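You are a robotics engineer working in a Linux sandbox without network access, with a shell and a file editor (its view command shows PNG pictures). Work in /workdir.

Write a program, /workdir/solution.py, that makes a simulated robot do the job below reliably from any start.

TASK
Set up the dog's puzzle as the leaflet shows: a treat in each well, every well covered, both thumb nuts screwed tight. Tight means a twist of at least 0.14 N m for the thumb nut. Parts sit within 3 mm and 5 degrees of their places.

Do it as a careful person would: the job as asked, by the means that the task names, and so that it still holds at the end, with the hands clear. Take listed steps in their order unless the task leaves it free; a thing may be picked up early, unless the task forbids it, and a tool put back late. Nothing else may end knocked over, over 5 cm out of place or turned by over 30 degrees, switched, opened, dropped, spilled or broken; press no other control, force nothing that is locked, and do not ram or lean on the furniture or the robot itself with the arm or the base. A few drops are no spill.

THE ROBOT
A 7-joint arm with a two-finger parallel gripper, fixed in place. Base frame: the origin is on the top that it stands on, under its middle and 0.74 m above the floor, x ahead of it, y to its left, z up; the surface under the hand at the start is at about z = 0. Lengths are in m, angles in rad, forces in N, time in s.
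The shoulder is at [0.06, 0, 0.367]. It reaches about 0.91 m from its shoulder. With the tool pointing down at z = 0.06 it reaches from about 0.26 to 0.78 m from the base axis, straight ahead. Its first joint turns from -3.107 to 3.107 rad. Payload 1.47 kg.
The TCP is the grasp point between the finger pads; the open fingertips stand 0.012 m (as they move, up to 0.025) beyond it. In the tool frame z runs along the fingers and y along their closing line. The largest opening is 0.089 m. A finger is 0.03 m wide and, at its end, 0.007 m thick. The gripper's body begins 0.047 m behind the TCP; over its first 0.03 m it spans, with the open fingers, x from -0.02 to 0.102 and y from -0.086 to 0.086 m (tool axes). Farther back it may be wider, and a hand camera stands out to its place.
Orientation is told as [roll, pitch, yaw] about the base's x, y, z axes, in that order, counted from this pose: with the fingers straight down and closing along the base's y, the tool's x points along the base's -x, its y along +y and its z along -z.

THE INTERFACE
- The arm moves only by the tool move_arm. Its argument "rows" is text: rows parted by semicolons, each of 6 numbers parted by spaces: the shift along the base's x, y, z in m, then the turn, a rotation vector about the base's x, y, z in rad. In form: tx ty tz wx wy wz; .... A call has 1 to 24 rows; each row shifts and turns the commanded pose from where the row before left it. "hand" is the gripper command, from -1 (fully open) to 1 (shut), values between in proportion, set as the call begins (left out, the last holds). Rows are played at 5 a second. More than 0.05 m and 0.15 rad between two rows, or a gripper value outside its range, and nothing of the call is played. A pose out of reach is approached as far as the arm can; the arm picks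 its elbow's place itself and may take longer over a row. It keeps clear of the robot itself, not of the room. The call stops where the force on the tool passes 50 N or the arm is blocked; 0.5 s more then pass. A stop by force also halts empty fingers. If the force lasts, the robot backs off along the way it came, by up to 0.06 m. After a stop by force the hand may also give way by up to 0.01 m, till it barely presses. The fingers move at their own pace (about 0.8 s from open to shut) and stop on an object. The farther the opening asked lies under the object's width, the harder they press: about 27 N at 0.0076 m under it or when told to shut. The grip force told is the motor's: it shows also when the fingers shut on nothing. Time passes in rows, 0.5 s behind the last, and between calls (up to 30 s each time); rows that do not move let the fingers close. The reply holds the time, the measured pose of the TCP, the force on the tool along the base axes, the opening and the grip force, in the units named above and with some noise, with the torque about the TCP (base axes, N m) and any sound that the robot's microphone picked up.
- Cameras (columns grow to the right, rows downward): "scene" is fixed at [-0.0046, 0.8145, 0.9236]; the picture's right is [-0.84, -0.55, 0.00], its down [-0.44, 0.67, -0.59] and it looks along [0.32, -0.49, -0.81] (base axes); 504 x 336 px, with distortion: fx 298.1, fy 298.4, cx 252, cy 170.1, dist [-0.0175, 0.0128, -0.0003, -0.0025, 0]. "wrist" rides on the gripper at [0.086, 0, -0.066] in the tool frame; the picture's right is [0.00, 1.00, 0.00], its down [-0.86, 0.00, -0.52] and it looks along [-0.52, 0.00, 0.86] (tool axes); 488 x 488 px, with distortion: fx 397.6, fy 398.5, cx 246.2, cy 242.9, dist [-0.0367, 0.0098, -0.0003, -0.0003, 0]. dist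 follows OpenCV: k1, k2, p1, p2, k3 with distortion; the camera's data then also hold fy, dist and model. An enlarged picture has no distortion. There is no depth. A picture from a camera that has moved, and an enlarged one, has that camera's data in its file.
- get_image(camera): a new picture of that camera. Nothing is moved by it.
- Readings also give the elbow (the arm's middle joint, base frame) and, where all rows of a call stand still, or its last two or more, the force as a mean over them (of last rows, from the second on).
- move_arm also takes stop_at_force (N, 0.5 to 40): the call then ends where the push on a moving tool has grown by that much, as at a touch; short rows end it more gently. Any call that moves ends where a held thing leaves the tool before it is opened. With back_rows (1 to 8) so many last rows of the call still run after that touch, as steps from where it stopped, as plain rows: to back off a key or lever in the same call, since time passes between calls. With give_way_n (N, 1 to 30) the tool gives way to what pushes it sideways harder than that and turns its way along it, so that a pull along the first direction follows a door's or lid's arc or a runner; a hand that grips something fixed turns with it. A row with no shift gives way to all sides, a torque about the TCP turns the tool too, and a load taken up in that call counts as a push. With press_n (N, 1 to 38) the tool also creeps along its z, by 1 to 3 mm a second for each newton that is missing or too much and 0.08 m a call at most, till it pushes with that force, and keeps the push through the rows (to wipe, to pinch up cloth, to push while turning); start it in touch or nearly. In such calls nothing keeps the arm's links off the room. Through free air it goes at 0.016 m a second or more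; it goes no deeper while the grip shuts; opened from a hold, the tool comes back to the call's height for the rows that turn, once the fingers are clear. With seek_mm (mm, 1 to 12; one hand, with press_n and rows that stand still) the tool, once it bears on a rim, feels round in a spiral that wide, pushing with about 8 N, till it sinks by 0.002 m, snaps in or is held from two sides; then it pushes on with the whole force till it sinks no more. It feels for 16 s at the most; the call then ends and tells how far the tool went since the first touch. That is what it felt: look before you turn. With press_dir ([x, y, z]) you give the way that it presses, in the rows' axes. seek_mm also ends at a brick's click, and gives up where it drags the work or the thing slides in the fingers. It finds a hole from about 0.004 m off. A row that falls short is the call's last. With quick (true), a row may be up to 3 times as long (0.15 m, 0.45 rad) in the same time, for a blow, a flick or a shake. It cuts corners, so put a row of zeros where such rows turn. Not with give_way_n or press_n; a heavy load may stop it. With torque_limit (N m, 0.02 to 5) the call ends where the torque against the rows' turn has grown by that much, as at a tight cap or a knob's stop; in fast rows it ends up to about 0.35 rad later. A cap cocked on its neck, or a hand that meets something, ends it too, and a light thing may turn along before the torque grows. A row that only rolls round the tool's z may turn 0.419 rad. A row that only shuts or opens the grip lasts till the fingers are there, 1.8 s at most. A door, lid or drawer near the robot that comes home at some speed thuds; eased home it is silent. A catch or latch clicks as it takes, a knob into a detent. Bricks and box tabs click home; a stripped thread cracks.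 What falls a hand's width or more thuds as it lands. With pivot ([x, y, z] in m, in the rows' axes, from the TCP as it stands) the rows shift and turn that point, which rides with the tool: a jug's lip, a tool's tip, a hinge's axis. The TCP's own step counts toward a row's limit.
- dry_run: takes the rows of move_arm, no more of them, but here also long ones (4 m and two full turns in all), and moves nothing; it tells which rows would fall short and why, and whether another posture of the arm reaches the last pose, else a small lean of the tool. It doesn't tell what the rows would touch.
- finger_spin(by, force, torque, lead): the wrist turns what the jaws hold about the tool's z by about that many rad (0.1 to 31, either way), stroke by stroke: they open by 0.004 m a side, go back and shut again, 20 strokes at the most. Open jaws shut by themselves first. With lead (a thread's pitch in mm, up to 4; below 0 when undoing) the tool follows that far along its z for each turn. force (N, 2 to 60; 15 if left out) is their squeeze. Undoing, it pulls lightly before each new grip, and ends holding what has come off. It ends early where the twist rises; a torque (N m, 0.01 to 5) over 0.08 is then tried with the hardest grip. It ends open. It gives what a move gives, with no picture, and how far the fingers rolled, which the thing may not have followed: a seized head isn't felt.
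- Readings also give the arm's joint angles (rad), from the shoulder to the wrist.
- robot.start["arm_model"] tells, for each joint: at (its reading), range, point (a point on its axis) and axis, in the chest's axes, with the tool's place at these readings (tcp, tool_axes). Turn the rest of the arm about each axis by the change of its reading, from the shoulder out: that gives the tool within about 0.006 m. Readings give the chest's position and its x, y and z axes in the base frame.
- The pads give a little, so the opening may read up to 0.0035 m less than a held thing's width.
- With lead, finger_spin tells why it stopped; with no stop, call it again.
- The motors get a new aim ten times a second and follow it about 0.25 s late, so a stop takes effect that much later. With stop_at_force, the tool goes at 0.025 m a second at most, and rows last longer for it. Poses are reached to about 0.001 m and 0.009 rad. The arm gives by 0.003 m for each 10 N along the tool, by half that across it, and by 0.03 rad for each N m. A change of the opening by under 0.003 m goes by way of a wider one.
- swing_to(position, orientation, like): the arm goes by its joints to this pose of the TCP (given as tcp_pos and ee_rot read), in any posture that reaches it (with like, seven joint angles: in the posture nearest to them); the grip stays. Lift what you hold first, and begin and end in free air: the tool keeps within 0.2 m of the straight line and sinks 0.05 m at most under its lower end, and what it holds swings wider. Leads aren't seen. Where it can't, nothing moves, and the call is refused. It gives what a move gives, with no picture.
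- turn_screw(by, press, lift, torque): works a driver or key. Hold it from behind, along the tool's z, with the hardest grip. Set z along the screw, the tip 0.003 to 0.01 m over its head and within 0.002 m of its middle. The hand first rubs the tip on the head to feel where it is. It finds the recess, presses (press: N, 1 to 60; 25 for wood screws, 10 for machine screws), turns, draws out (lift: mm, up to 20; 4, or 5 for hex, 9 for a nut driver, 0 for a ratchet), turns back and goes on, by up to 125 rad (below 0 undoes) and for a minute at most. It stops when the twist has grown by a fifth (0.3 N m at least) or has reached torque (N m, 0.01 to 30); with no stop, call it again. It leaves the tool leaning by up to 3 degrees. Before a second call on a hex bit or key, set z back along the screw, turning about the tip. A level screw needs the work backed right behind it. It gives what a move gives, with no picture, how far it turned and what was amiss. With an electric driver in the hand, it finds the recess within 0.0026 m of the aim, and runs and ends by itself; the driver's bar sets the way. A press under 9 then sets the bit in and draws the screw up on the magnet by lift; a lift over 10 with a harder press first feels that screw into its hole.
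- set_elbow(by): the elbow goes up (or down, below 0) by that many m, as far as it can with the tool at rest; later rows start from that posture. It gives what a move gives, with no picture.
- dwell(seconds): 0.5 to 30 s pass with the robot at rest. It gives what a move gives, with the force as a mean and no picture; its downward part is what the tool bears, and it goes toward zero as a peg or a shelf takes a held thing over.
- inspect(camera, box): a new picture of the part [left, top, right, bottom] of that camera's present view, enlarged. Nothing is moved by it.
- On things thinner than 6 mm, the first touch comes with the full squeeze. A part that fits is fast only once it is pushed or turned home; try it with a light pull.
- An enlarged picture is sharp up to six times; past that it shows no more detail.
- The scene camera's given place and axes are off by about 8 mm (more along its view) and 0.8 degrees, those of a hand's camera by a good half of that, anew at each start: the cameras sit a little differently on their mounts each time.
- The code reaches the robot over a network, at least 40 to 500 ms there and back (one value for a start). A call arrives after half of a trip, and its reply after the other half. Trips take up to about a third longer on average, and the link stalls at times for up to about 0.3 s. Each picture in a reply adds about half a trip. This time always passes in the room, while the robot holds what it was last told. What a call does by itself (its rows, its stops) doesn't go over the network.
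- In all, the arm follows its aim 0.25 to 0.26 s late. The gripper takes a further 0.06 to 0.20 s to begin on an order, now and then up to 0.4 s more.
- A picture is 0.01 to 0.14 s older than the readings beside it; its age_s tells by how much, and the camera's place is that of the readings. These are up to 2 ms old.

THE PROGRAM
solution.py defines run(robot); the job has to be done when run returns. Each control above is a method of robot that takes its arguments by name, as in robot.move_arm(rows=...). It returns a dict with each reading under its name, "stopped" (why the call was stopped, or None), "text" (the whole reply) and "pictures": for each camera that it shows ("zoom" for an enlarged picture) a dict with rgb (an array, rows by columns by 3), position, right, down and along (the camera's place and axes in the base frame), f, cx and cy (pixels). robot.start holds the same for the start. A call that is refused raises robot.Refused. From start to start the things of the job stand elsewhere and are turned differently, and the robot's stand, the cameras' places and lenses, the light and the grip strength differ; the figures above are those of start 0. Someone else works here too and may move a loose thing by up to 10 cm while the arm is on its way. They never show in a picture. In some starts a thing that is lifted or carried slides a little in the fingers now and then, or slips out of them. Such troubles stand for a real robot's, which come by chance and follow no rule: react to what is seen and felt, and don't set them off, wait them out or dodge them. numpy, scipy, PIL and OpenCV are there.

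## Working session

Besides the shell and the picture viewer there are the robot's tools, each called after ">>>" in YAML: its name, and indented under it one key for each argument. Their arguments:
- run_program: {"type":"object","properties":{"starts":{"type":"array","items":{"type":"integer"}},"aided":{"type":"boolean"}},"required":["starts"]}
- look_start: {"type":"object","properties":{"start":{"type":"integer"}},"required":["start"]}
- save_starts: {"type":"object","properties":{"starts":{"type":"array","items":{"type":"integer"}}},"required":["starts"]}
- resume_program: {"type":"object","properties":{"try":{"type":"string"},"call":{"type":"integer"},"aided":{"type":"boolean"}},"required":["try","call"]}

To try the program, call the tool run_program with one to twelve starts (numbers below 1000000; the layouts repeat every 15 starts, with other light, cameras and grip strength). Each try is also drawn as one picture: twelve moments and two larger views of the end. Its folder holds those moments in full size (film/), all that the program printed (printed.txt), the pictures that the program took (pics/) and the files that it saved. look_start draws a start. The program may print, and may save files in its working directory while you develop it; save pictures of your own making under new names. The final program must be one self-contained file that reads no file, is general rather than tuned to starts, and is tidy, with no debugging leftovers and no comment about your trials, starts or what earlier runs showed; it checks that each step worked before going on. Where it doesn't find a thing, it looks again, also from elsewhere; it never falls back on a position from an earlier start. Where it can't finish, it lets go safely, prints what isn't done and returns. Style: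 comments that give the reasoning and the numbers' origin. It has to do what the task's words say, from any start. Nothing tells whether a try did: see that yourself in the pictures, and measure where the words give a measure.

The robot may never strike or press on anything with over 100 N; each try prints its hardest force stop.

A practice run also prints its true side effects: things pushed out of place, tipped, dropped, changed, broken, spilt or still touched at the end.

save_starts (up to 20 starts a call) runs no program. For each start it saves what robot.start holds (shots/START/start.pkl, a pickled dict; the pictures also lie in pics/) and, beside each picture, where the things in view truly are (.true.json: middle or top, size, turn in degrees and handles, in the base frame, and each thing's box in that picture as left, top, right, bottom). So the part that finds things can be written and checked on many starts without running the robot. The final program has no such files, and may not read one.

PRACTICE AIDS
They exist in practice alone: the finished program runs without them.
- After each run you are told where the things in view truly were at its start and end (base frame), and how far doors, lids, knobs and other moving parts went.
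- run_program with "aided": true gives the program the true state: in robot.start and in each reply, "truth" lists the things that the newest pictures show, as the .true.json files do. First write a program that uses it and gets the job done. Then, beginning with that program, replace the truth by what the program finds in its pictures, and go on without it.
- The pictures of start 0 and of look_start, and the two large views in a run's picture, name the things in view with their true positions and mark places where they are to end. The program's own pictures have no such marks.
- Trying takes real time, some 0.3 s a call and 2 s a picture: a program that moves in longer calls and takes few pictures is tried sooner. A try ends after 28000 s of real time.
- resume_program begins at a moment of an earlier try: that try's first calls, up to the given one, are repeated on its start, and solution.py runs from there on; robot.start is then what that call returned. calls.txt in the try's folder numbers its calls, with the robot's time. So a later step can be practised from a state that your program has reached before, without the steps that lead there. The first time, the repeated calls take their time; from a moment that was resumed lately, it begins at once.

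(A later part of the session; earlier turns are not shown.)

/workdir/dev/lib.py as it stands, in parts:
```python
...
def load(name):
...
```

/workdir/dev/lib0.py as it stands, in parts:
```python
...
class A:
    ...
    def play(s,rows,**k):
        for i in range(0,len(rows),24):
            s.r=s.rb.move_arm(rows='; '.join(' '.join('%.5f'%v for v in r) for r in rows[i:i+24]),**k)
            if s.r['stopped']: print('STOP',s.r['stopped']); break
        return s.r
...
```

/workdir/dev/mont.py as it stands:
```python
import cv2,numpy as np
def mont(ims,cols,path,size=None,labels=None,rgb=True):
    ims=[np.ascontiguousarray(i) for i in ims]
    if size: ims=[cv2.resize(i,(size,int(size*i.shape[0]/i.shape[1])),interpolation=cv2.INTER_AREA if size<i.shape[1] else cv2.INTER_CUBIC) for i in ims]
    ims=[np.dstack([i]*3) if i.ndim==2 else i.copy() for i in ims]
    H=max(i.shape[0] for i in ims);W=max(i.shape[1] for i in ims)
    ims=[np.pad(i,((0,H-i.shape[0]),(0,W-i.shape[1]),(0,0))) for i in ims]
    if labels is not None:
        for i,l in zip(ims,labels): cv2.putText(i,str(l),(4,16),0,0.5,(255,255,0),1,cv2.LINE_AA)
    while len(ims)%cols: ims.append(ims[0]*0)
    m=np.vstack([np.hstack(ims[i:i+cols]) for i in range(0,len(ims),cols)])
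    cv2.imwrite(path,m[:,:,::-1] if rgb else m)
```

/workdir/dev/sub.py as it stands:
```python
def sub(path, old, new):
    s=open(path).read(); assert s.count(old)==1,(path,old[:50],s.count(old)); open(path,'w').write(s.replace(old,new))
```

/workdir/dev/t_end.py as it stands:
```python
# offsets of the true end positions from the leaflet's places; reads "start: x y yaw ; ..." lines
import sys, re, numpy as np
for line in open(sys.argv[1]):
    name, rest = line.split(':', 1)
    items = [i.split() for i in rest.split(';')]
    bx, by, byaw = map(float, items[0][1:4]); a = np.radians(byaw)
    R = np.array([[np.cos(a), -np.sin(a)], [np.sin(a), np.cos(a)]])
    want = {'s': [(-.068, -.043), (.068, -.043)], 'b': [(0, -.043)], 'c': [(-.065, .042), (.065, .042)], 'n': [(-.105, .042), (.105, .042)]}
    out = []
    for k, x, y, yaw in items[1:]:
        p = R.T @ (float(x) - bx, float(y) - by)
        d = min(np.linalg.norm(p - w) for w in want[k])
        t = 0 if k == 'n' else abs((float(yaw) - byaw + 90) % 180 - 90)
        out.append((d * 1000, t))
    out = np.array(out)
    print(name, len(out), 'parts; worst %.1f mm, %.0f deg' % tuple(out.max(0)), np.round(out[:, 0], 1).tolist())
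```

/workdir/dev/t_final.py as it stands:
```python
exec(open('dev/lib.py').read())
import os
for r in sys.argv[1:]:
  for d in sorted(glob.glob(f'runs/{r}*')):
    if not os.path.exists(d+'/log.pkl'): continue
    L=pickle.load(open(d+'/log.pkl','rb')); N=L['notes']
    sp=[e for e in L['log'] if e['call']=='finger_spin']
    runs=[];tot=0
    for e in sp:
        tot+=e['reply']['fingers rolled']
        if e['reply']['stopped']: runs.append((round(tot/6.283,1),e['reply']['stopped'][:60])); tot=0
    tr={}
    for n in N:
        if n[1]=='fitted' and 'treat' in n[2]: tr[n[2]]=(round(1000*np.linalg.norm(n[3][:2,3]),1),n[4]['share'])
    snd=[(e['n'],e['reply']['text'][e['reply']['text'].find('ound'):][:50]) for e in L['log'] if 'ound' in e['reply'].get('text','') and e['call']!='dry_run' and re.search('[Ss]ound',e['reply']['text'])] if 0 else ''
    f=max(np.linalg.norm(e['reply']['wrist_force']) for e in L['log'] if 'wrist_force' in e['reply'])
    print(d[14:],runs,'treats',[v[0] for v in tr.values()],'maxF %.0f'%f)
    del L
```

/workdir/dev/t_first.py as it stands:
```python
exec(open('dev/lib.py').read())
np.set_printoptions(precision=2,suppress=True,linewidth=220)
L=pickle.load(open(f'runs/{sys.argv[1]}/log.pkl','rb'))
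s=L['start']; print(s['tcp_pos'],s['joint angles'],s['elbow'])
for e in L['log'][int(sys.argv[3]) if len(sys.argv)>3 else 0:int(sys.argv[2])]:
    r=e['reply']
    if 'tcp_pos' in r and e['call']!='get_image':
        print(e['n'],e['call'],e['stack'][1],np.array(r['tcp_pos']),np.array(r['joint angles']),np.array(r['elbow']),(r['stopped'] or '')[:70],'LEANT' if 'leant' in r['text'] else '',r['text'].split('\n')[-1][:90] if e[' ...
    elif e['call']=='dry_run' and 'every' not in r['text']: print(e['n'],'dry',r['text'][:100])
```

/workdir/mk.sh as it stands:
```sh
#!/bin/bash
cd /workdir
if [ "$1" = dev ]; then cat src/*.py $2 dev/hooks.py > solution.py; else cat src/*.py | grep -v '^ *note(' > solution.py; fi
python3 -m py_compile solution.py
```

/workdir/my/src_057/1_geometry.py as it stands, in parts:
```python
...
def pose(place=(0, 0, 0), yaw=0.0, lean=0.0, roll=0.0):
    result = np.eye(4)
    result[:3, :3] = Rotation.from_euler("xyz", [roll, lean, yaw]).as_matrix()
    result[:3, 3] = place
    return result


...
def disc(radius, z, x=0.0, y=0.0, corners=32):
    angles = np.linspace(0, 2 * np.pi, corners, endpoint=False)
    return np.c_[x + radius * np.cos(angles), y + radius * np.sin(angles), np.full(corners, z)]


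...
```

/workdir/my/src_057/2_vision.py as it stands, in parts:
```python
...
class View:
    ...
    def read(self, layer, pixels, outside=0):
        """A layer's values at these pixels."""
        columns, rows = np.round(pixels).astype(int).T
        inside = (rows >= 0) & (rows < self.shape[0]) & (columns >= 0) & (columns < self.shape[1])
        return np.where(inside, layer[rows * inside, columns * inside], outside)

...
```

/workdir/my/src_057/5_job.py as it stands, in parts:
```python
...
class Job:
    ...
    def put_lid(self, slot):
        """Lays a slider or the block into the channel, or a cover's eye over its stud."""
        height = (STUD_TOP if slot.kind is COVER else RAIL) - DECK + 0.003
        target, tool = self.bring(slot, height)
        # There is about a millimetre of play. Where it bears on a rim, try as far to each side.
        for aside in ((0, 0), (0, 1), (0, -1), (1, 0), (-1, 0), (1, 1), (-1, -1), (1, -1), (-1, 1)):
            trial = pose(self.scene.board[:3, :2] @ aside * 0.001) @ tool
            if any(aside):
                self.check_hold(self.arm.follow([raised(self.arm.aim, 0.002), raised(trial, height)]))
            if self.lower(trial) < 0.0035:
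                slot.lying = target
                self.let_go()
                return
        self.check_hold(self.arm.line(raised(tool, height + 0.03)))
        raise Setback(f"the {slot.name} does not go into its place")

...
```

```bash
cd /workdir && cat > my/e058.txt <<'E'
363: B 0.442 -0.148 -46; s 0.364 -0.128 134; c 0.518 -0.165 133; s 0.457 -0.225 -47; c 0.428 -0.072 -47; b 0.412 -0.177 -46
366: B 0.539 -0.247 -54; s 0.465 -0.217 -54; c 0.612 -0.275 126; s 0.545 -0.328 126; c 0.535 -0.17 -54; b 0.505 -0.273 -54
367: B 0.451 -0.117 -45; s 0.373 -0.098 -45; c 0.527 -0.132 134; s 0.47 -0.195 135; c 0.435 -0.041 -46; b 0.422 -0.147 -45
368: B 0.325 -0.279 -91; s 0.281 -0.346 89; c 0.368 -0.214 -91; s 0.283 -0.21 -91; c 0.366 -0.344 89; b 0.283 -0.278 -91
372: B 0.442 -0.145 41; s 0.42 -0.222 42; c 0.366 -0.157 41; s 0.522 -0.132 41; c 0.463 -0.071 -139; b 0.471 -0.177 -139
375: B 0.3 0.297 -89; s 0.258 0.228 90; c 0.342 0.233 91; s 0.256 0.363 91; c 0.341 0.362 -89; b 0.258 0.297 -89
376: B 0.332 -0.162 140; s 0.307 -0.085 -39; c 0.256 -0.153 -40; s 0.412 -0.173 -40; c 0.355 -0.236 140; b 0.36 -0.129 140
377: B 0.388 -0.036 -45; s 0.309 -0.018 -45; c 0.464 -0.053 135; s 0.407 -0.115 -45; c 0.372 0.039 -45; b 0.358 -0.066 -45
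379: B 0.431 0.122 -41; s 0.351 0.134 -41; c 0.409 0.196 -41; s 0.455 0.046 139; c 0.507 0.112 140; b 0.404 0.09 -41
380: B 0.222 -0.264 -168; s 0.279 -0.209 12; c 0.168 -0.319 12; s 0.147 -0.236 12; c 0.294 -0.292 -168; b 0.214 -0.223 12
E
python3 dev/t_end.py my/e058.txt | cut -c1-33 | sed 's/5 parts; worst//' | tr '\n' '|'; echo
sed -i "s/runs.append((round(tot\/6.283,1),e\['reply'\]\['stopped'\]\[:60\]))/runs.append((round(tot\/6.283,1),'T' if 'rose to the torque' in e['reply']['stopped'] else e['reply']['stopped'][:60]))/; s/\[v\[0\] for v in tr.values()\]/len(tr),float(max([v[0] for v in tr.values()]+[0]))/" dev/t_final.py; python3 dev/t_final.py 058;  python3 dev/show.py 058_start377 178 230 -k=lowered,held,track,setback | cut -c1-110
```

```text
363  2.2 mm, 1 deg |366  1.1 mm, 0 deg |367  1.5 mm, 1 deg |368  1.0 mm, 0 deg |372  1.2 mm, 1 deg |375  1.3 mm, 1 deg |376  1.0 mm, 1 deg |377  1.4 mm, 0 deg |379  1.4 mm, 1 deg |380  1.4 mm, 0 deg |
363 [(5.7, 'T'), (5.7, 'T')] treats 5 1.3 maxF 7
366 [(5.8, 'T'), (5.7, 'T')] treats 5 1.8 maxF 4
367 [(5.8, 'T'), (5.8, 'T')] treats 5 1.9 maxF 5
368 [(5.8, 'T'), (5.8, 'T')] treats 5 1.5 maxF 5
372 [(5.8, 'T'), (5.7, 'T')] treats 5 1.5 maxF 5
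375 [(5.8, 'T'), (5.8, 'T')] treats 5 1.3 maxF 4
376 [(5.8, 'T'), (5.7, 'T')] treats 5 1.4 maxF 6
377 [(5.7, 'T'), (5.7, 'T')] treats 5 1.2 maxF 5
379 [(5.7, 'T'), (5.8, 'T')] treats 5 1.9 maxF 6
380 [(5.8, 'T'), (5.8, 'T')] treats 5 1.4 maxF 5
183 held slider [-0.4  0.3 37.6][  0.1  -0.4 -30.3] s0.93/m0.35 [-0.   0.  37.9][  0.   -0.3 -30.3]
183 track [388.9 -35.7   0.4][  0.   -0.  -45.2] s0.96/m0.56
185 held slider [ 0.1 -0.  37. ][ -0.   -0.2 -30.4] s0.99/m0.23 [-0.   0.  37.9][  0.   -0.3 -30.3]
185 track [388.7 -35.4   0.4][ -0.   -0.  -45.2] s0.91/m0.65
187 lowered [ 0.8  0.1 11.8] [-0.4 0.4 0.7] stopped in row 4: the force on the tool changed by as much as was 
189 lowered [ 0.6 -0.8 11.9] [0.3 0.1 0.3] stopped in row 5: the force on the tool changed by as much as was a
191 lowered [ 0.1 -0.4 12.1] [-0.4 0.2 -0.7] stopped in row 3: the force on the tool changed by as much as was
193 lowered [ 1.3  0.5 12.1] [-0.3 0.2 0] stopped in row 4: the force on the tool changed by as much as was as
195 lowered [ 0.8  0.5 11.8] [0.1 -0.3 0.1] stopped in row 3: the force on the tool changed by as much as was 
197 lowered [-0.3  0.1 11.8] [-0.5 -0.1 0] stopped in row 4: the force on the tool changed by as much as was a
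199 lowered [ 0.1 -0.1 11.9] [-0.1 -0.6 -0.2] stopped in row 3: the force on the tool changed by as much as wa
201 lowered [ 0.1 -0.6 11.6] [0.7 -0.4 0.4] stopped in row 4: the force on the tool changed by as much as was 
203 lowered [ 0.7  0.7 11.9] [-0.4 0.4 0.7] stopped in row 4: the force on the tool changed by as much as was 
204 setback the left slider does not go into its place
207 held slider [-0.4  0.3 37.7][  0.   -0.3 -30.2] s1.0/m0.21 [-0.   0.  37.9][  0.   -0.3 -30.3]
224 held slider [-0.4 -0.  35.9][ -0.5   0.3 -45.1] s1.0/m0.17 [-0.4 -0.  36.4][ -0.2   0.  -44.8]
224 track [388.7 -35.7   0.4][ -0.   -0.  -45.2] s0.79/m0.82
226 held slider [-0.4  0.  35.8][ -0.3   0.1 -45.1] s0.98/m0.24 [-0.4 -0.  36.4][ -0.2   0.  -44.8]
226 track [388.4 -35.5   0.4][ -0.   -0.  -45.2] s0.87/m0.92
228 lowered [-0.4 -0.   0.9] [0.3 -0.5 0.8] stopped in row 15: the force on the tool changed by as much as was
```

```bash
cd /workdir && python3 dev/show.py 058_start377 165 222 -k=measure,grip,closed | cut -c1-130; python3 dev/show.py 058_start377 183 227 -q -p; python3 dev/show.py 058_start377 186 192 -q -c | cut -c1-200;  python3 dev/t_first.py 058_start377 189 185
```

```text
172 measure slider [ 390.  -240.8   -0. ][ -0.    0.  128.3] [s1.0/m0.21 s0.99/m0.49]
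175 grip slider [-0.  -0.  37.6][ 180.    0. -150.] True
176 measure slider [ 389.9 -240.9    0. ][ -0.   -0.  128.3] [s0.99/m0.33 s0.53/m1.18]
179 closed 0.0236 0.02395 27.6 [-0.1 -0.2 0.5]
214 measure slider [ 254.3 -228.6   -0. ][-0.  0. 90.] [s1.0/m0.26 s0.75/m0.84]
216 grip slider [-0.  -0.  37.6][-180.    0. -135.] True
217 measure slider [ 254.2 -228.2    0. ][ 0.  -0.  90.2] [s0.95/m0.39 s0.59/m1.05]
220 closed 0.0226 0.024 28 [-0.5 0.3 -0.9]
186 move_arm ['line', 'touch', 'bring'] {'rows': 1, 'stop_at_force': 3.0} [358.9 -65.5  82.1] [0.2, 0.9, 0.0] 0.0236 
187 move_arm ['line', 'touch', 'lower'] {'rows': 17, 'stop_at_force': 3.0} [358.8 -65.5  80.7] [-0.4, 0.4, 0.7] 0.0236 stopped in row 4: the force on the tool changed by as much as was asked; the com
188 move_arm ['put_lid', 'fill', 'persist'] {'rows': 2} [358.  -65.6  82.6] [-0.4, 0.3, -0.3] 0.0236 
189 move_arm ['line', 'touch', 'lower'] {'rows': 17, 'stop_at_force': 3.0} [359.3 -65.7  80.8] [0.3, 0.1, 0.3] 0.0236 stopped in row 5: the force on the tool changed by as much as was asked; the com
190 move_arm ['put_lid', 'fill', 'persist'] {'rows': 2} [357.6 -66.6  82. ] [0.0, 0.1, -0.6] 0.0236 
191 move_arm ['line', 'touch', 'lower'] {'rows': 17, 'stop_at_force': 3.0} [357.4 -66.7  81. ] [-0.4, 0.2, -0.7] 0.0236 stopped in row 3: the force on the tool changed by as much as was asked; the com
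192 move_arm ['put_lid', 'fill', 'persist'] {'rows': 2} [359.7 -65.9  82.2] [-0.3, -0.2, -0.9] 0.0236 
[0.4865, -0.2203, 0.2893] [-0.559, 0.073, 0.084, 2.066, -0.007, 1.002, 2.67] [0.1263, -0.0369, 0.6557]
186 move_arm line [ 0.36 -0.07  0.08] [-0.36  0.13  0.12  2.83 -0.09  0.18  0.11] [ 0.14 -0.03  0.65]   
187 move_arm line [ 0.36 -0.07  0.08] [-0.36  0.14  0.12  2.83 -0.09  0.18  0.11] [ 0.15 -0.03  0.65] stopped in row 4: the force on the tool changed by as much as was aske  
188 move_arm put_lid [ 0.36 -0.07  0.08] [-0.36  0.13  0.12  2.83 -0.09  0.18  0.11] [ 0.15 -0.02  0.65]   
189 move_arm line [ 0.36 -0.07  0.08] [-0.35  0.14  0.12  2.82 -0.09  0.18  0.11] [ 0.15 -0.03  0.65] stopped in row 5: the force on the tool changed by as much as was aske  
```

View /workdir/my/show.png

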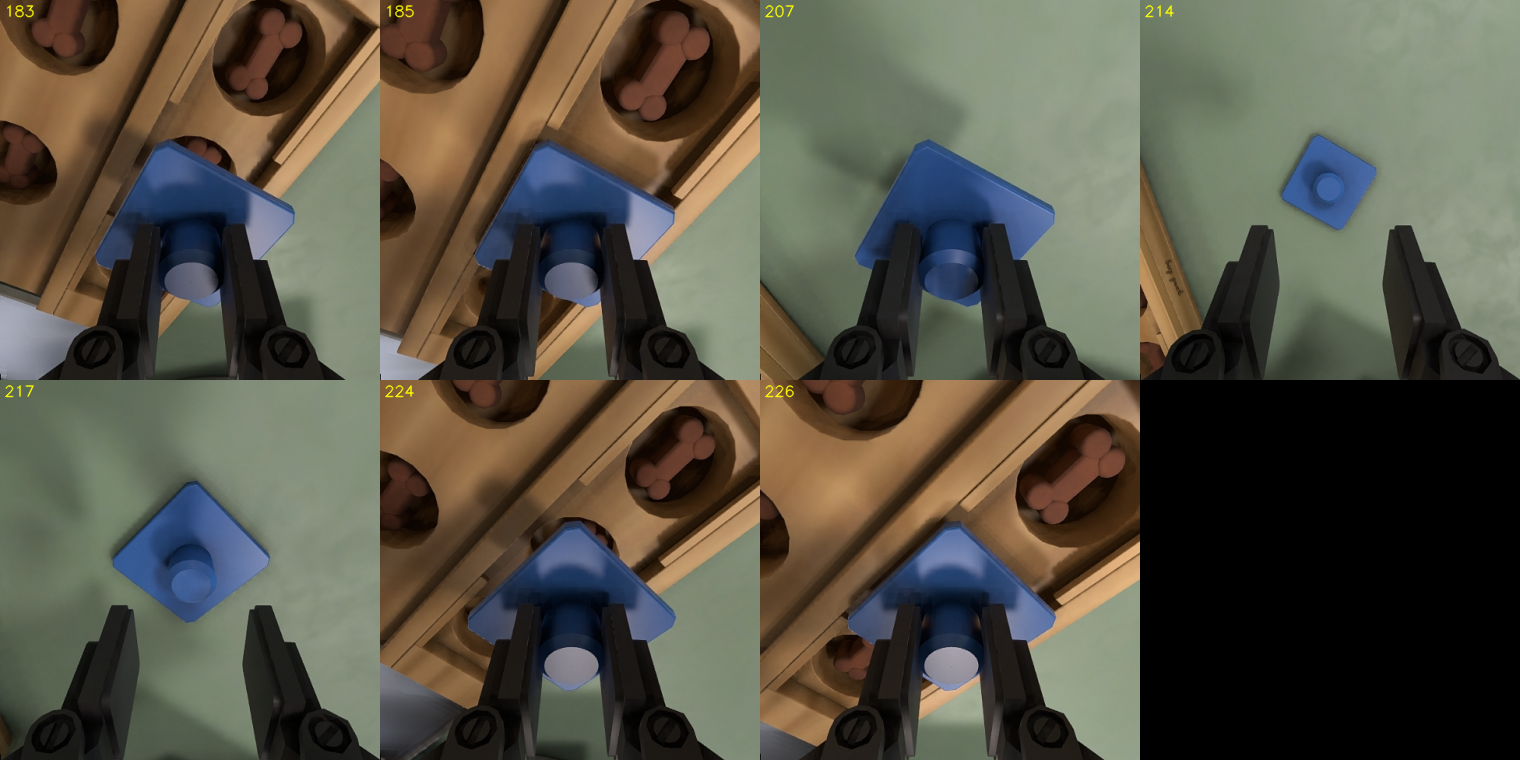

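```bash
cd /workdir && cat > dev/t_lower.py <<'E'
exec(open('dev/lib.py').read())
import collections,os
C=collections.defaultdict(list)
for r in sys.argv[1:]:
  for d in sorted(glob.glob(f'runs/{r}*')):
    if not os.path.exists(d+'/log.pkl'): continue
    N=pickle.load(open(d+'/log.pkl','rb'))['notes']; kind=None; run=[]
    for n in N+[[0,'end']]:
        if n[1]=='lowered': run.append(round(1000*n[2][2],1))
        else:
            if run:
                C[kind].append(len(run))
                if len(run)>2: print(d[5:],n[0],kind,[float(x) for x in run])
            run=[]
            if n[1]=='held': kind=n[2]
for k,v in C.items(): print(k,sorted(collections.Counter(v).items()))
E
python3 dev/t_lower.py 053 056 057 058
```

```text
053_start345 259 slider [11.1, 11.2, 10.9, 11.2, 11.0, 11.0, 0.0]
053_start345 294 bone block [10.1, 9.9, 10.2, 0.6]
053_start350 259 slider [11.3, 11.1, 11.6, 0.5]
053_start350 304 slider [11.5, 11.4, 3.9, 10.6, 9.3, 9.2, 8.5, 7.1, 7.1]
053_start350 367 bone block [9.6, 10.2, 10.1, 0.5]
056_start7 589 slider [11.3, 11.3, 11.6, 0.8]
057_start354 245 bone block [10.8, 11.0, 10.7, 11.4, 1.1]
057_start355 269 bone block [10.5, 9.8, 10.0, 11.8, 0.7]
057_start356 300 bone block [10.3, 9.6, 10.2, 11.5, 0.9]
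057_start359 213 slider [11.2, 11.0, 12.1, 1.1]
057_start360 228 slider [11.1, 11.2, 10.9, 11.3, 10.9, 10.9, 11.2, 0.1]
057_start360 265 slider [10.9, 11.2, 10.9, -0.0]
057_start364 219 slider [11.4, 11.6, 0.7]
058_start366 287 bone block [10.5, 10.6, 3.5]
058_start368 281 bone block [10.5, 10.9, 10.5, 10.5, 1.0]
058_start372 245 slider [11.8, 11.4, 12.4, 1.5]
058_start375 293 bone block [10.5, 10.6, 11.1, 0.9]
058_start377 204 slider [11.8, 11.9, 12.1, 12.1, 11.8, 11.8, 11.9, 11.6, 11.9]
058_start377 297 bone block [10.8, 11.0, 10.8, 12.3, 1.2]
058_start379 201 slider [11.2, 11.4, 11.4, 0.5]
slider [(1, 38), (2, 1), (3, 1), (4, 6), (7, 1), (8, 1), (9, 2)]
bone block [(1, 15), (3, 1), (4, 3), (5, 5)]
swing cover [(1, 48)]
thumb nut [(1, 48)]
```

```bash
cd /workdir && python3 - <<'E'
exec(open('dev/sub.py').read())
sub('src/5_job.py','''        # There is about a millimetre of play. Where it bears on a rim, try as far to each side.
        for aside in ((0, 0), (0, 1), (0, -1), (1, 0), (-1, 0), (1, 1), (-1, -1), (1, -1), (-1, 1)):
            trial = pose(self.scene.board[:3, :2] @ aside * 0.001) @ tool
            if any(aside):''','''        # There is about a millimetre of play. Where it bears on a rim, try all round in steps of less than that.
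        for aside in np.vstack([np.zeros(3), disc(0.0007, 0, corners=4), disc(0.0012, 0, corners=8)]):
            trial = pose(self.scene.board[:3, :3] @ aside) @ tool
            if any(aside):''')
E
./mk.sh && python3 dev/lint.py; ./mk.sh dev
```

```text
(no output)
```

>>> run_program:
  starts: [369,370,371,373,374,378,381,390,392,395]

```text
start 369: the program ran to its end; ended at 1233 s after 493 calls; force stops 0; side effects: none; picture: runs/059_start369/film.png
truly, at the start (base frame, m): puzzle board middle [0.305, -0.39, 0.025], turned -92.0 degrees; bone treat middle [0.155, -0.214, 0.008], turned 45.0 degrees; bone treat middle [0.48, -0.085, 0.008], turned 101.0 degrees; bone treat middle [0.446, -0.442, 0.008], turned -47.0 degrees; bone treat middle [0.281, -0.118, 0.012], turned 113.0 degrees; bone treat middle [0.481, -0.354, 0.008], turned 43.0 degrees; puzzle slider middle [0.455, -0.523, 0.014], turned 26.0 degrees; swing cover middle [0.45, -0.691, 0.015], turned -64.0 degrees; puzzle slider middle [0.125, -0.313, 0.014], turned -114.0 degrees; swing cover middle [0.325, -0.646, 0.015], turned -62.0 degrees; bone block middle [0.146, -0.74, 0.016], turned -56.0 degrees; thumb nut middle [0.31, -0.001, 0.008], turned -79.0 degrees; thumb nut middle [0.461, 0.055, 0.008], turned 104.0 degrees
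truly, at the end (base frame, m): puzzle board middle [0.304, -0.389, 0.025], turned -92.0 degrees; puzzle slider middle [0.258, -0.454, 0.046], turned 87.0 degrees; swing cover middle [0.343, -0.456, 0.047], turned 88.0 degrees; puzzle slider middle [0.264, -0.32, 0.046], turned -93.0 degrees; swing cover middle [0.349, -0.326, 0.047], turned -92.0 degrees; bone block middle [0.262, -0.388, 0.048], turned -93.0 degrees; thumb nut middle [0.35, -0.286, 0.049], turned -33.0 degrees; thumb nut middle [0.341, -0.496, 0.049], turned 107.0 degrees; treat tray middle [0.305, -0.14, 0.005], turned -95.0 degrees; dog puzzle leaflet middle [0.624, -0.308, 0.133], turned -90.0 degrees
255 Setback: the bone block has been moved.
The puzzle is set up.

start 370: the program ran to its end; ended at 1077 s after 491 calls; force stops 0; side effects: none; picture: runs/059_start370/film.png
truly, at the start (base frame, m): puzzle board middle [0.328, 0.301, 0.025], turned -7.0 degrees; bone treat middle [0.188, 0.123, 0.008], turned -164.0 degrees; bone treat middle [0.268, 0.439, 0.008], turned 22.0 degrees; bone treat middle [0.195, 0.485, 0.008], turned -83.0 degrees; bone treat middle [-0.006, 0.294, 0.012], turned 71.0 degrees; bone treat middle [0.016, 0.377, 0.012], turned -124.0 degrees; puzzle slider middle [0.524, 0.121, 0.014], turned 84.0 degrees; swing cover middle [0.722, 0.18, 0.015], turned 48.0 degrees; puzzle slider middle [0.388, 0.106, 0.014], turned 39.0 degrees; swing cover middle [0.709, 0.394, 0.015], turned 18.0 degrees; bone block middle [0.585, 0.367, 0.016], turned -55.0 degrees; thumb nut middle [-0.02, 0.516, 0.008], turned 61.0 degrees; thumb nut middle [0.065, 0.477, 0.008], turned 43.0 degrees; dog puzzle leaflet middle [0.25, 0.624, 0.133], turned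 0.0 degrees; treat tray middle [0.05, 0.305, 0.005], turned 0.0 degrees
truly, at the end (base frame, m): puzzle board middle [0.328, 0.3, 0.025], turned -7.0 degrees; puzzle slider middle [0.391, 0.249, 0.046], turned 173.0 degrees; swing cover middle [0.268, 0.349, 0.047], turned -9.0 degrees; puzzle slider middle [0.254, 0.266, 0.046], turned -7.0 degrees; swing cover middle [0.398, 0.334, 0.047], turned 172.0 degrees; bone block middle [0.323, 0.257, 0.048], turned -7.0 degrees; thumb nut middle [0.437, 0.328, 0.049], turned 77.0 degrees; thumb nut middle [0.229, 0.355, 0.049], turned 52.0 degrees; treat tray middle [0.05, 0.305, 0.005], turned 0.0 degrees; dog puzzle leaflet middle [0.25, 0.624, 0.133], turned 0.0 degrees
257 Setback: the fingers missed the bone block.
435 not caughtThe puzzle is set up.

start 371: the program ran to its end; ended at 1069 s after 506 calls; force stops 0; side effects: none; picture: runs/059_start371/film.png
truly, at the start (base frame, m): puzzle board middle [0.436, 0.342, 0.025], turned 92.0 degrees; bone treat middle [0.093, 0.458, 0.008], turned 26.0 degrees; bone treat middle [0.127, 0.229, 0.012], turned 171.0 degrees; bone treat middle [0.27, 0.131, 0.008], turned 146.0 degrees; bone treat middle [0.274, 0.324, 0.008], turned -179.0 degrees; bone treat middle [0.284, 0.396, 0.008], turned 147.0 degrees; puzzle slider middle [0.595, 0.085, 0.014], turned 71.0 degrees; swing cover middle [0.738, 0.161, 0.015], turned -154.0 degrees; puzzle slider middle [0.624, 0.302, 0.014], turned 98.0 degrees; swing cover middle [0.729, 0.452, 0.015], turned -163.0 degrees; bone block middle [0.582, 0.43, 0.016], turned 75.0 degrees; thumb nut middle [0.155, 0.439, 0.008], turned 105.0 degrees
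truly, at the end (base frame, m): puzzle board middle [0.435, 0.34, 0.025], turned 92.0 degrees; puzzle slider middle [0.475, 0.409, 0.046], turned 92.0 degrees; swing cover middle [0.391, 0.403, 0.047], turned -87.0 degrees; puzzle slider middle [0.481, 0.275, 0.046], turned 93.0 degrees; swing cover middle [0.396, 0.274, 0.047], turned 93.0 degrees; bone block middle [0.478, 0.341, 0.048], turned 92.0 degrees; thumb nut middle [0.389, 0.443, 0.049], turned 162.0 degrees; thumb nut middle [0.397, 0.234, 0.049], turned 169.0 degrees; dog puzzle leaflet middle [0.377, 0.605, 0.133], turned -2.0 degrees; treat tray middle [0.104, 0.251, 0.005], turned 12.0 degrees
The puzzle is set up.

start 373: the program ran to its end; ended at 1214 s after 482 calls; force stops 0; side effects: none; picture: runs/059_start373/film.png
truly, at the start (base frame, m): puzzle board middle [0.35, 0.25, 0.025], turned 0.0 degrees; bone treat middle [0.398, 0.079, 0.008], turned 42.0 degrees; bone treat middle [0.27, 0.04, 0.008], turned 172.0 degrees; bone treat middle [0.052, 0.308, 0.012], turned 43.0 degrees; bone treat middle [0.323, 0.375, 0.008], turned -141.0 degrees; bone treat middle [0.156, 0.391, 0.008], turned -131.0 degrees; puzzle slider middle [0.539, 0.074, 0.014], turned 148.0 degrees; swing cover middle [0.706, 0.206, 0.015], turned -46.0 degrees; puzzle slider middle [0.556, 0.221, 0.014], turned 21.0 degrees; swing cover middle [0.789, 0.381, 0.015], turned 23.0 degrees; bone block middle [0.591, 0.35, 0.016], turned 48.0 degrees; thumb nut middle [0.235, 0.387, 0.008], turned -44.0 degrees; thumb nut middle [0.034, 0.467, 0.008], turned 43.0 degrees; dog puzzle leaflet middle [0.299, 0.55, 0.133], turned 4.0 degrees; treat tray middle [0.076, 0.281, 0.005], turned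 -13.0 degrees
truly, at the end (base frame, m): puzzle board middle [0.349, 0.249, 0.025], turned 0.0 degrees; puzzle slider middle [0.415, 0.206, 0.046], turned 180.0 degrees; swing cover middle [0.285, 0.291, 0.047], turned -1.0 degrees; puzzle slider middle [0.281, 0.207, 0.046], turned 0.0 degrees; swing cover middle [0.415, 0.292, 0.047], turned 180.0 degrees; bone block middle [0.35, 0.206, 0.048], turned 0.0 degrees; thumb nut middle [0.245, 0.292, 0.049], turned 57.0 degrees; thumb nut middle [0.455, 0.291, 0.049], turned -13.0 degrees; treat tray middle [0.076, 0.281, 0.005], turned -13.0 degrees; dog puzzle leaflet middle [0.299, 0.55, 0.133], turned 4.0 degrees
180 Setback: stopped in row 7: the held thing left the tool; the commanded pose is now the measured one.
The puzzle is set up.

start 374: the program ran to its end; ended at 1067 s after 500 calls; force stops 0; side effects: none; picture: runs/059_start374/film.png
truly, at the start (base frame, m): puzzle board middle [0.297, -0.308, 0.025], turned -90.0 degrees; bone treat middle [0.448, -0.279, 0.008], turned 137.0 degrees; bone treat middle [0.276, -0.015, 0.012], turned -72.0 degrees; bone treat middle [0.457, -0.118, 0.008], turned -56.0 degrees; bone treat middle [0.372, -0.087, 0.012], turned -154.0 degrees; bone treat middle [0.35, 0.081, 0.008], turned -36.0 degrees; puzzle slider middle [0.298, -0.689, 0.014], turned -149.0 degrees; swing cover middle [0.079, -0.586, 0.015], turned 18.0 degrees; puzzle slider middle [0.228, -0.529, 0.014], turned 6.0 degrees; swing cover middle [0.466, -0.563, 0.015], turned 46.0 degrees; bone block middle [0.446, -0.404, 0.016], turned 11.0 degrees; thumb nut middle [0.281, 0.129, 0.008], turned -93.0 degrees; thumb nut middle [0.468, 0.108, 0.008],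 turned 168.0 degrees; dog puzzle leaflet middle [0.615, -0.224, 0.133], turned -92.0 degrees; treat tray middle [0.287, -0.062, 0.005], turned -83.0 degrees
truly, at the end (base frame, m): puzzle board middle [0.295, -0.308, 0.025], turned -90.0 degrees; puzzle slider middle [0.253, -0.376, 0.046], turned -90.0 degrees; swing cover middle [0.337, -0.372, 0.047], turned 90.0 degrees; puzzle slider middle [0.252, -0.24, 0.046], turned 90.0 degrees; swing cover middle [0.337, -0.242, 0.047], turned -90.0 degrees; bone block middle [0.253, -0.308, 0.048], turned -90.0 degrees; thumb nut middle [0.337, -0.412, 0.049], turned -106.0 degrees; thumb nut middle [0.337, -0.202, 0.049], turned -159.0 degrees; treat tray middle [0.287, -0.062, 0.005], turned -83.0 degrees; dog puzzle leaflet middle [0.615, -0.224, 0.133], turned -92.0 degrees
290 Setback: the bone block does not go into its place.
The puzzle is set up.

start 378: the program ran to its end; ended at 1210 s after 480 calls; force stops 0; side effects: none; picture: runs/059_start378/film.png
truly, at the start (base frame, m): puzzle board middle [0.443, -0.147, 0.025], turned -46.0 degrees; bone treat middle [0.381, 0.237, 0.008], turned 162.0 degrees; bone treat middle [0.228, 0.047, 0.012], turned -50.0 degrees; bone treat middle [0.197, -0.139, 0.008], turned 139.0 degrees; bone treat middle [0.334, 0.055, 0.012], turned 23.0 degrees; bone treat middle [0.279, -0.191, 0.008], turned -173.0 degrees; puzzle slider middle [0.32, -0.313, 0.014], turned 86.0 degrees; swing cover middle [0.577, -0.409, 0.015], turned -115.0 degrees; puzzle slider middle [0.726, -0.17, 0.014], turned 17.0 degrees; swing cover middle [0.707, -0.298, 0.015], turned 155.0 degrees; bone block middle [0.492, 0.018, 0.016], turned -65.0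 degrees; thumb nut middle [0.444, 0.114, 0.008], turned 124.0 degrees; treat tray middle [0.251, 0.039, 0.005], turned -45.0 degrees
truly, at the end (base frame, m): puzzle board middle [0.442, -0.147, 0.025], turned -46.0 degrees; puzzle slider middle [0.363, -0.128, 0.046], turned 134.0 degrees; swing cover middle [0.518, -0.165, 0.047], turned 134.0 degrees; puzzle slider middle [0.458, -0.225, 0.046], turned -46.0 degrees; swing cover middle [0.426, -0.072, 0.047], turned -47.0 degrees; bone block middle [0.412, -0.177, 0.048], turned -46.0 degrees; thumb nut middle [0.4, -0.042, 0.049], turned -30.0 degrees; thumb nut middle [0.545, -0.194, 0.049], turned -148.0 degrees; treat tray middle [0.251, 0.039, 0.005], turned -45.0 degrees; dog puzzle leaflet middle [0.618, 0.123, 0.133], turned -45.0 degrees
272 Setback: the bone block has been moved.
The puzzle is set up.

start 381: the program ran to its end; ended at 1339 s after 591 calls; force stops 0; side effects: none; picture: runs/059_start381/film.png
truly, at the start (base frame, m): puzzle board middle [0.539, -0.247, 0.025], turned -54.0 degrees; bone treat middle [0.364, 0.078, 0.012], turned -178.0 degrees; bone treat middle [0.493, 0.15, 0.008], turned 156.0 degrees; bone treat middle [0.214, 0.21, 0.008], turned 151.0 degrees; bone treat middle [0.418, 0.34, 0.008], turned 130.0 degrees; bone treat middle [0.443, 0.201, 0.008], turned -2.0 degrees; puzzle slider middle [0.751, -0.332, 0.014], turned 30.0 degrees; swing cover middle [0.647, -0.489, 0.015], turned -17.0 degrees; puzzle slider middle [0.516, 0.059, 0.014], turned 93.0 degrees; swing cover middle [0.63, -0.009, 0.015], turned -66.0 degrees; bone block middle [0.443, -0.003, 0.016], turned 38.0 degrees; thumb nut middle [0.2, -0.118, 0.008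], turned 1.0 degrees; thumb nut middle [0.294, -0.168, 0.008], turned 62.0 degrees
truly, at the end (base frame, m): puzzle board middle [0.538, -0.247, 0.025], turned -54.0 degrees; puzzle slider middle [0.463, -0.217, 0.046], turned -54.0 degrees; swing cover middle [0.61, -0.275, 0.047], turned 127.0 degrees; puzzle slider middle [0.544, -0.328, 0.046], turned 127.0 degrees; swing cover middle [0.533, -0.17, 0.047], turned -54.0 degrees; bone block middle [0.504, -0.272, 0.048], turned -54.0 degrees; thumb nut middle [0.634, -0.307, 0.049], turned 24.0 degrees; thumb nut middle [0.51, -0.138, 0.049], turned 167.0 degrees; treat tray middle [0.336, 0.1, 0.005], turned -47.0 degrees
243 Setback: the slider met something over the board.
499 Setback: the fingers missed the thumb nut.
The puzzle is set up.

start 390: the program ran to its end; ended at 1127 s after 516 calls; force stops 0; side effects: none; picture: runs/059_start390/film.png
truly, at the start (base frame, m): puzzle board middle [0.3, 0.297, 0.025], turned -89.0 degrees; bone treat middle [0.223, 0.683, 0.008], turned 106.0 degrees; bone treat middle [0.155, 0.23, 0.008], turned 106.0 degrees; bone treat middle [0.222, 0.552, 0.012], turned 90.0 degrees; bone treat middle [0.157, 0.383, 0.008], turned -61.0 degrees; bone treat middle [0.144, 0.493, 0.008], turned 103.0 degrees; puzzle slider middle [0.449, -0.118, 0.014], turned 28.0 degrees; swing cover middle [0.179, -0.131, 0.015], turned 22.0 degrees; puzzle slider middle [0.212, 0.048, 0.014], turned 122.0 degrees; swing cover middle [0.411, 0.042, 0.015], turned 57.0 degrees; bone block middle [0.463, 0.222, 0.016], turned -95.0 degrees; thumb nut middle [0.418, 0.679, 0.008], turned -134.0 degrees; thumb nut middle [0.476, 0.461, 0.008], turned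 -92.0 degrees; dog puzzle leaflet middle [0.621, 0.376, 0.133], turned -90.0 degrees
truly, at the end (base frame, m): puzzle board middle [0.301, 0.297, 0.025], turned -89.0 degrees; puzzle slider middle [0.259, 0.229, 0.046], turned 91.0 degrees; swing cover middle [0.344, 0.233, 0.047], turned 91.0 degrees; puzzle slider middle [0.257, 0.365, 0.046], turned 91.0 degrees; swing cover middle [0.341, 0.362, 0.047], turned -89.0 degrees; bone block middle [0.257, 0.297, 0.048], turned -89.0 degrees; thumb nut middle [0.344, 0.193, 0.049], turned -81.0 degrees; thumb nut middle [0.341, 0.403, 0.049], turned -16.0 degrees; treat tray middle [0.313, 0.533, 0.005], turned -90.0 degrees; dog puzzle leaflet middle [0.621, 0.376, 0.133], turned -90.0 degrees
83 Setback: the arm fell short.
The puzzle is set up.

start 392: the program ran to its end; ended at 1232 s after 500 calls; force stops 0; side effects: none; picture: runs/059_start392/film.png
truly, at the start (base frame, m): puzzle board middle [0.389, -0.035, 0.025], turned -45.0 degrees; bone treat middle [0.234, 0.386, 0.008], turned 41.0 degrees; bone treat middle [0.365, 0.203, 0.008], turned -178.0 degrees; bone treat middle [0.184, -0.169, 0.008], turned -88.0 degrees; bone treat middle [0.401, 0.134, 0.008], turned 49.0 degrees; bone treat middle [0.542, 0.029, 0.008], turned 81.0 degrees; puzzle slider middle [0.39, -0.241, 0.014], turned -52.0 degrees; swing cover middle [0.809, -0.273, 0.015], turned -169.0 degrees; puzzle slider middle [0.514, -0.208, 0.014], turned -105.0 degrees; swing cover middle [0.792, -0.108, 0.015], turned -169.0 degrees; bone block middle [0.632, -0.075, 0.016], turned 20.0 degrees; thumb nut middle [0.356, 0.272, 0.008], turned -46.0 degrees
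truly, at the end (base frame, m): puzzle board middle [0.389, -0.035, 0.025], turned -45.0 degrees; puzzle slider middle [0.31, -0.017, 0.046], turned -45.0 degrees; swing cover middle [0.465, -0.052, 0.047], turned 135.0 degrees; puzzle slider middle [0.407, -0.114, 0.046], turned -45.0 degrees; swing cover middle [0.373, 0.04, 0.047], turned -45.0 degrees; bone block middle [0.359, -0.066, 0.048], turned -45.0 degrees; thumb nut middle [0.493, -0.08, 0.049], turned -111.0 degrees; thumb nut middle [0.345, 0.069, 0.049], turned -11.0 degrees; treat tray middle [0.216, 0.145, 0.005], turned -45.0 degrees; dog puzzle leaflet middle [0.617, 0.197, 0.133], turned -45.0 degrees
281 Setback: stopped in row 17: the held thing left the tool; the commanded pose is now the measured one.
The puzzle is set up.

start 395: the program ran to its end; ended at 1411 s after 541 calls; force stops 0; side effects: none; picture: runs/059_start395/film.png
truly, at the start (base frame, m): puzzle board middle [0.224, -0.267, 0.025], turned -167.0 degrees; bone treat middle [0.397, 0.136, 0.008], turned -110.0 degrees; bone treat middle [0.159, -0.059, 0.008], turned -33.0 degrees; bone treat middle [0.295, 0.092, 0.008], turned 9.0 degrees; bone treat middle [0.314, -0.001, 0.012], turned -95.0 degrees; bone treat middle [0.479, -0.131, 0.008], turned -11.0 degrees; puzzle slider middle [0.246, -0.504, 0.014], turned -60.0 degrees; swing cover middle [0.182, -0.774, 0.015], turned 140.0 degrees; puzzle slider middle [0.442, -0.229, 0.014], turned 26.0 degrees; swing cover middle [0.498, -0.631, 0.015], turned 30.0 degrees; bone block middle [0.385, -0.457, 0.016], turned -50.0 degrees; thumb nut middle [0.494, 0.05, 0.008], turned -98.0 degrees; thumb nut middle [0.489, 0.172, 0.008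], turned 136.0 degrees; dog puzzle leaflet middle [0.624, -0.25, 0.133], turned -90.0 degrees; treat tray middle [0.305, -0.05, 0.005], turned -90.0 degrees
truly, at the end (base frame, m): puzzle board middle [0.223, -0.266, 0.025], turned -167.0 degrees; puzzle slider middle [0.279, -0.209, 0.046], turned 13.0 degrees; swing cover middle [0.17, -0.322, 0.047], turned 13.0 degrees; puzzle slider middle [0.147, -0.24, 0.046], turned 14.0 degrees; swing cover middle [0.296, -0.292, 0.047], turned -166.0 degrees; bone block middle [0.214, -0.225, 0.048], turned 13.0 degrees; thumb nut middle [0.335, -0.283, 0.049], turned -70.0 degrees; thumb nut middle [0.13, -0.331, 0.049], turned 110.0 degrees; treat tray middle [0.305, -0.05, 0.005], turned -90.0 degrees; dog puzzle leaflet middle [0.624, -0.25, 0.133], turned -90.0 degrees
119 Setback: the arm fell short.
The puzzle is set up.
```

```bash
cd /workdir && ls src dev && cat mk.sh && wc -l src/*.py && ls runs | tail -12 && python3 dev/t_lower.py 059 2>&1 | tail -40
```

```text
dev:
2_vision_old.py
ba2.py
ba_board.py
ba_parts.py
col.py
drop.py
e1.py
e2.py
e3.py
e4.py
e5.py
e6.py
e7.py
e8.py
ends.py
exp_nut.py
explore_only.py
falls.py
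far.py
geo.py
hooks.py
hues.py
kin.py
lag.py
lib.py
lib0.py
lint.py
mc.py
mkresume.py
mont.py
nudge.py
nudge2.py
nudge3.py
obst.py
offcentre.py
picks.py
post.py
sheet.py
shove.py
show.py
skip.py
skip_nuts.py
slips.py
spin.py
sub.py
t_block.py
t_cal.py
t_cal2.py
t_cal3.py
t_end.py
t_fallen.py
t_final.py
t_first.py
t_fitted.py
t_held.py
t_held2.py
t_held3.py
t_leaflet.py
t_leaflet2.py
t_leafsame.py
t_leant.py
t_lower.py
t_mount.py
t_noticed.py
t_nudge.py
t_nut.py
t_nut2.py
t_pinv.py
t_reach.py
t_right.py
t_ring.py
t_room.py
t_self.py
t_self2.py
t_spin.py
t_stray.py
t_survey.py
t_track.py
t_track2.py
t_treat.py
t_walls.py
twist.py
under.py
under2.py
v_fail.py
v_fitted.py
v_held.py
v_track.py
wall.py
x.py

src:
1_geometry.py
2_vision.py
3_motion.py
4_scene.py
5_job.py
#!/bin/bash
cd /workdir
if [ "$1" = dev ]; then cat src/*.py $2 dev/hooks.py > solution.py; else cat src/*.py | grep -v '^ *note(' > solution.py; fi
python3 -m py_compile solution.py
   331 src/1_geometry.py
   509 src/2_vision.py
   396 src/3_motion.py
   421 src/4_scene.py
   660 src/5_job.py
  2317 total
058_start379
058_start380
059_start369
059_start370
059_start371
059_start373
059_start374
059_start378
059_start381
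059_start390
059_start392
059_start395
059_start370 286 bone block [11.3, 12.0, 0.9]
059_start371 279 slider [12.2, 11.9, 11.8, 11.4, 1.3]
059_start374 290 bone block [11.4, 10.7, 10.9, 10.4, 10.5, 11.1, 10.9, 11.2, 9.9, 10.1, 10.0, 10.5, 10.9]
059_start374 326 bone block [10.6, 10.8, 10.6, 0.9]
059_start378 301 bone block [10.5, 11.0, 1.2]
059_start381 307 bone block [9.6, 9.6, 10.0, 1.0]
059_start392 268 bone block [10.0, 10.6, 10.0, 0.9]
slider [(1, 16), (2, 3), (5, 1)]
bone block [(1, 3), (2, 2), (3, 2), (4, 3), (13, 1)]
swing cover [(1, 20)]
thumb nut [(1, 21)]
```

```bash
cd /workdir && python3 dev/t_final.py 059 2>&1 | tail -30
```

```text
369 [(5.8, 'T'), (5.7, 'T')] treats 5 1.4 maxF 4
370 [(5.7, 'T'), (5.8, 'T')] treats 5 1.7 maxF 5
371 [(5.7, 'T'), (5.8, 'T')] treats 5 1.4 maxF 5
373 [(5.7, 'T'), (5.7, 'T')] treats 5 1.1 maxF 5
374 [(5.8, 'T'), (5.7, 'T')] treats 5 1.7 maxF 7
378 [(5.7, 'T'), (5.8, 'T')] treats 5 1.3 maxF 7
381 [(5.7, 'T'), (5.7, 'T')] treats 5 1.8 maxF 4
390 [(5.7, 'T'), (5.8, 'T')] treats 5 1.8 maxF 3
392 [(5.7, 'T'), (5.7, 'T')] treats 5 1.8 maxF 6
395 [(5.8, 'T'), (5.8, 'T')] treats 5 1.6 maxF 4
```

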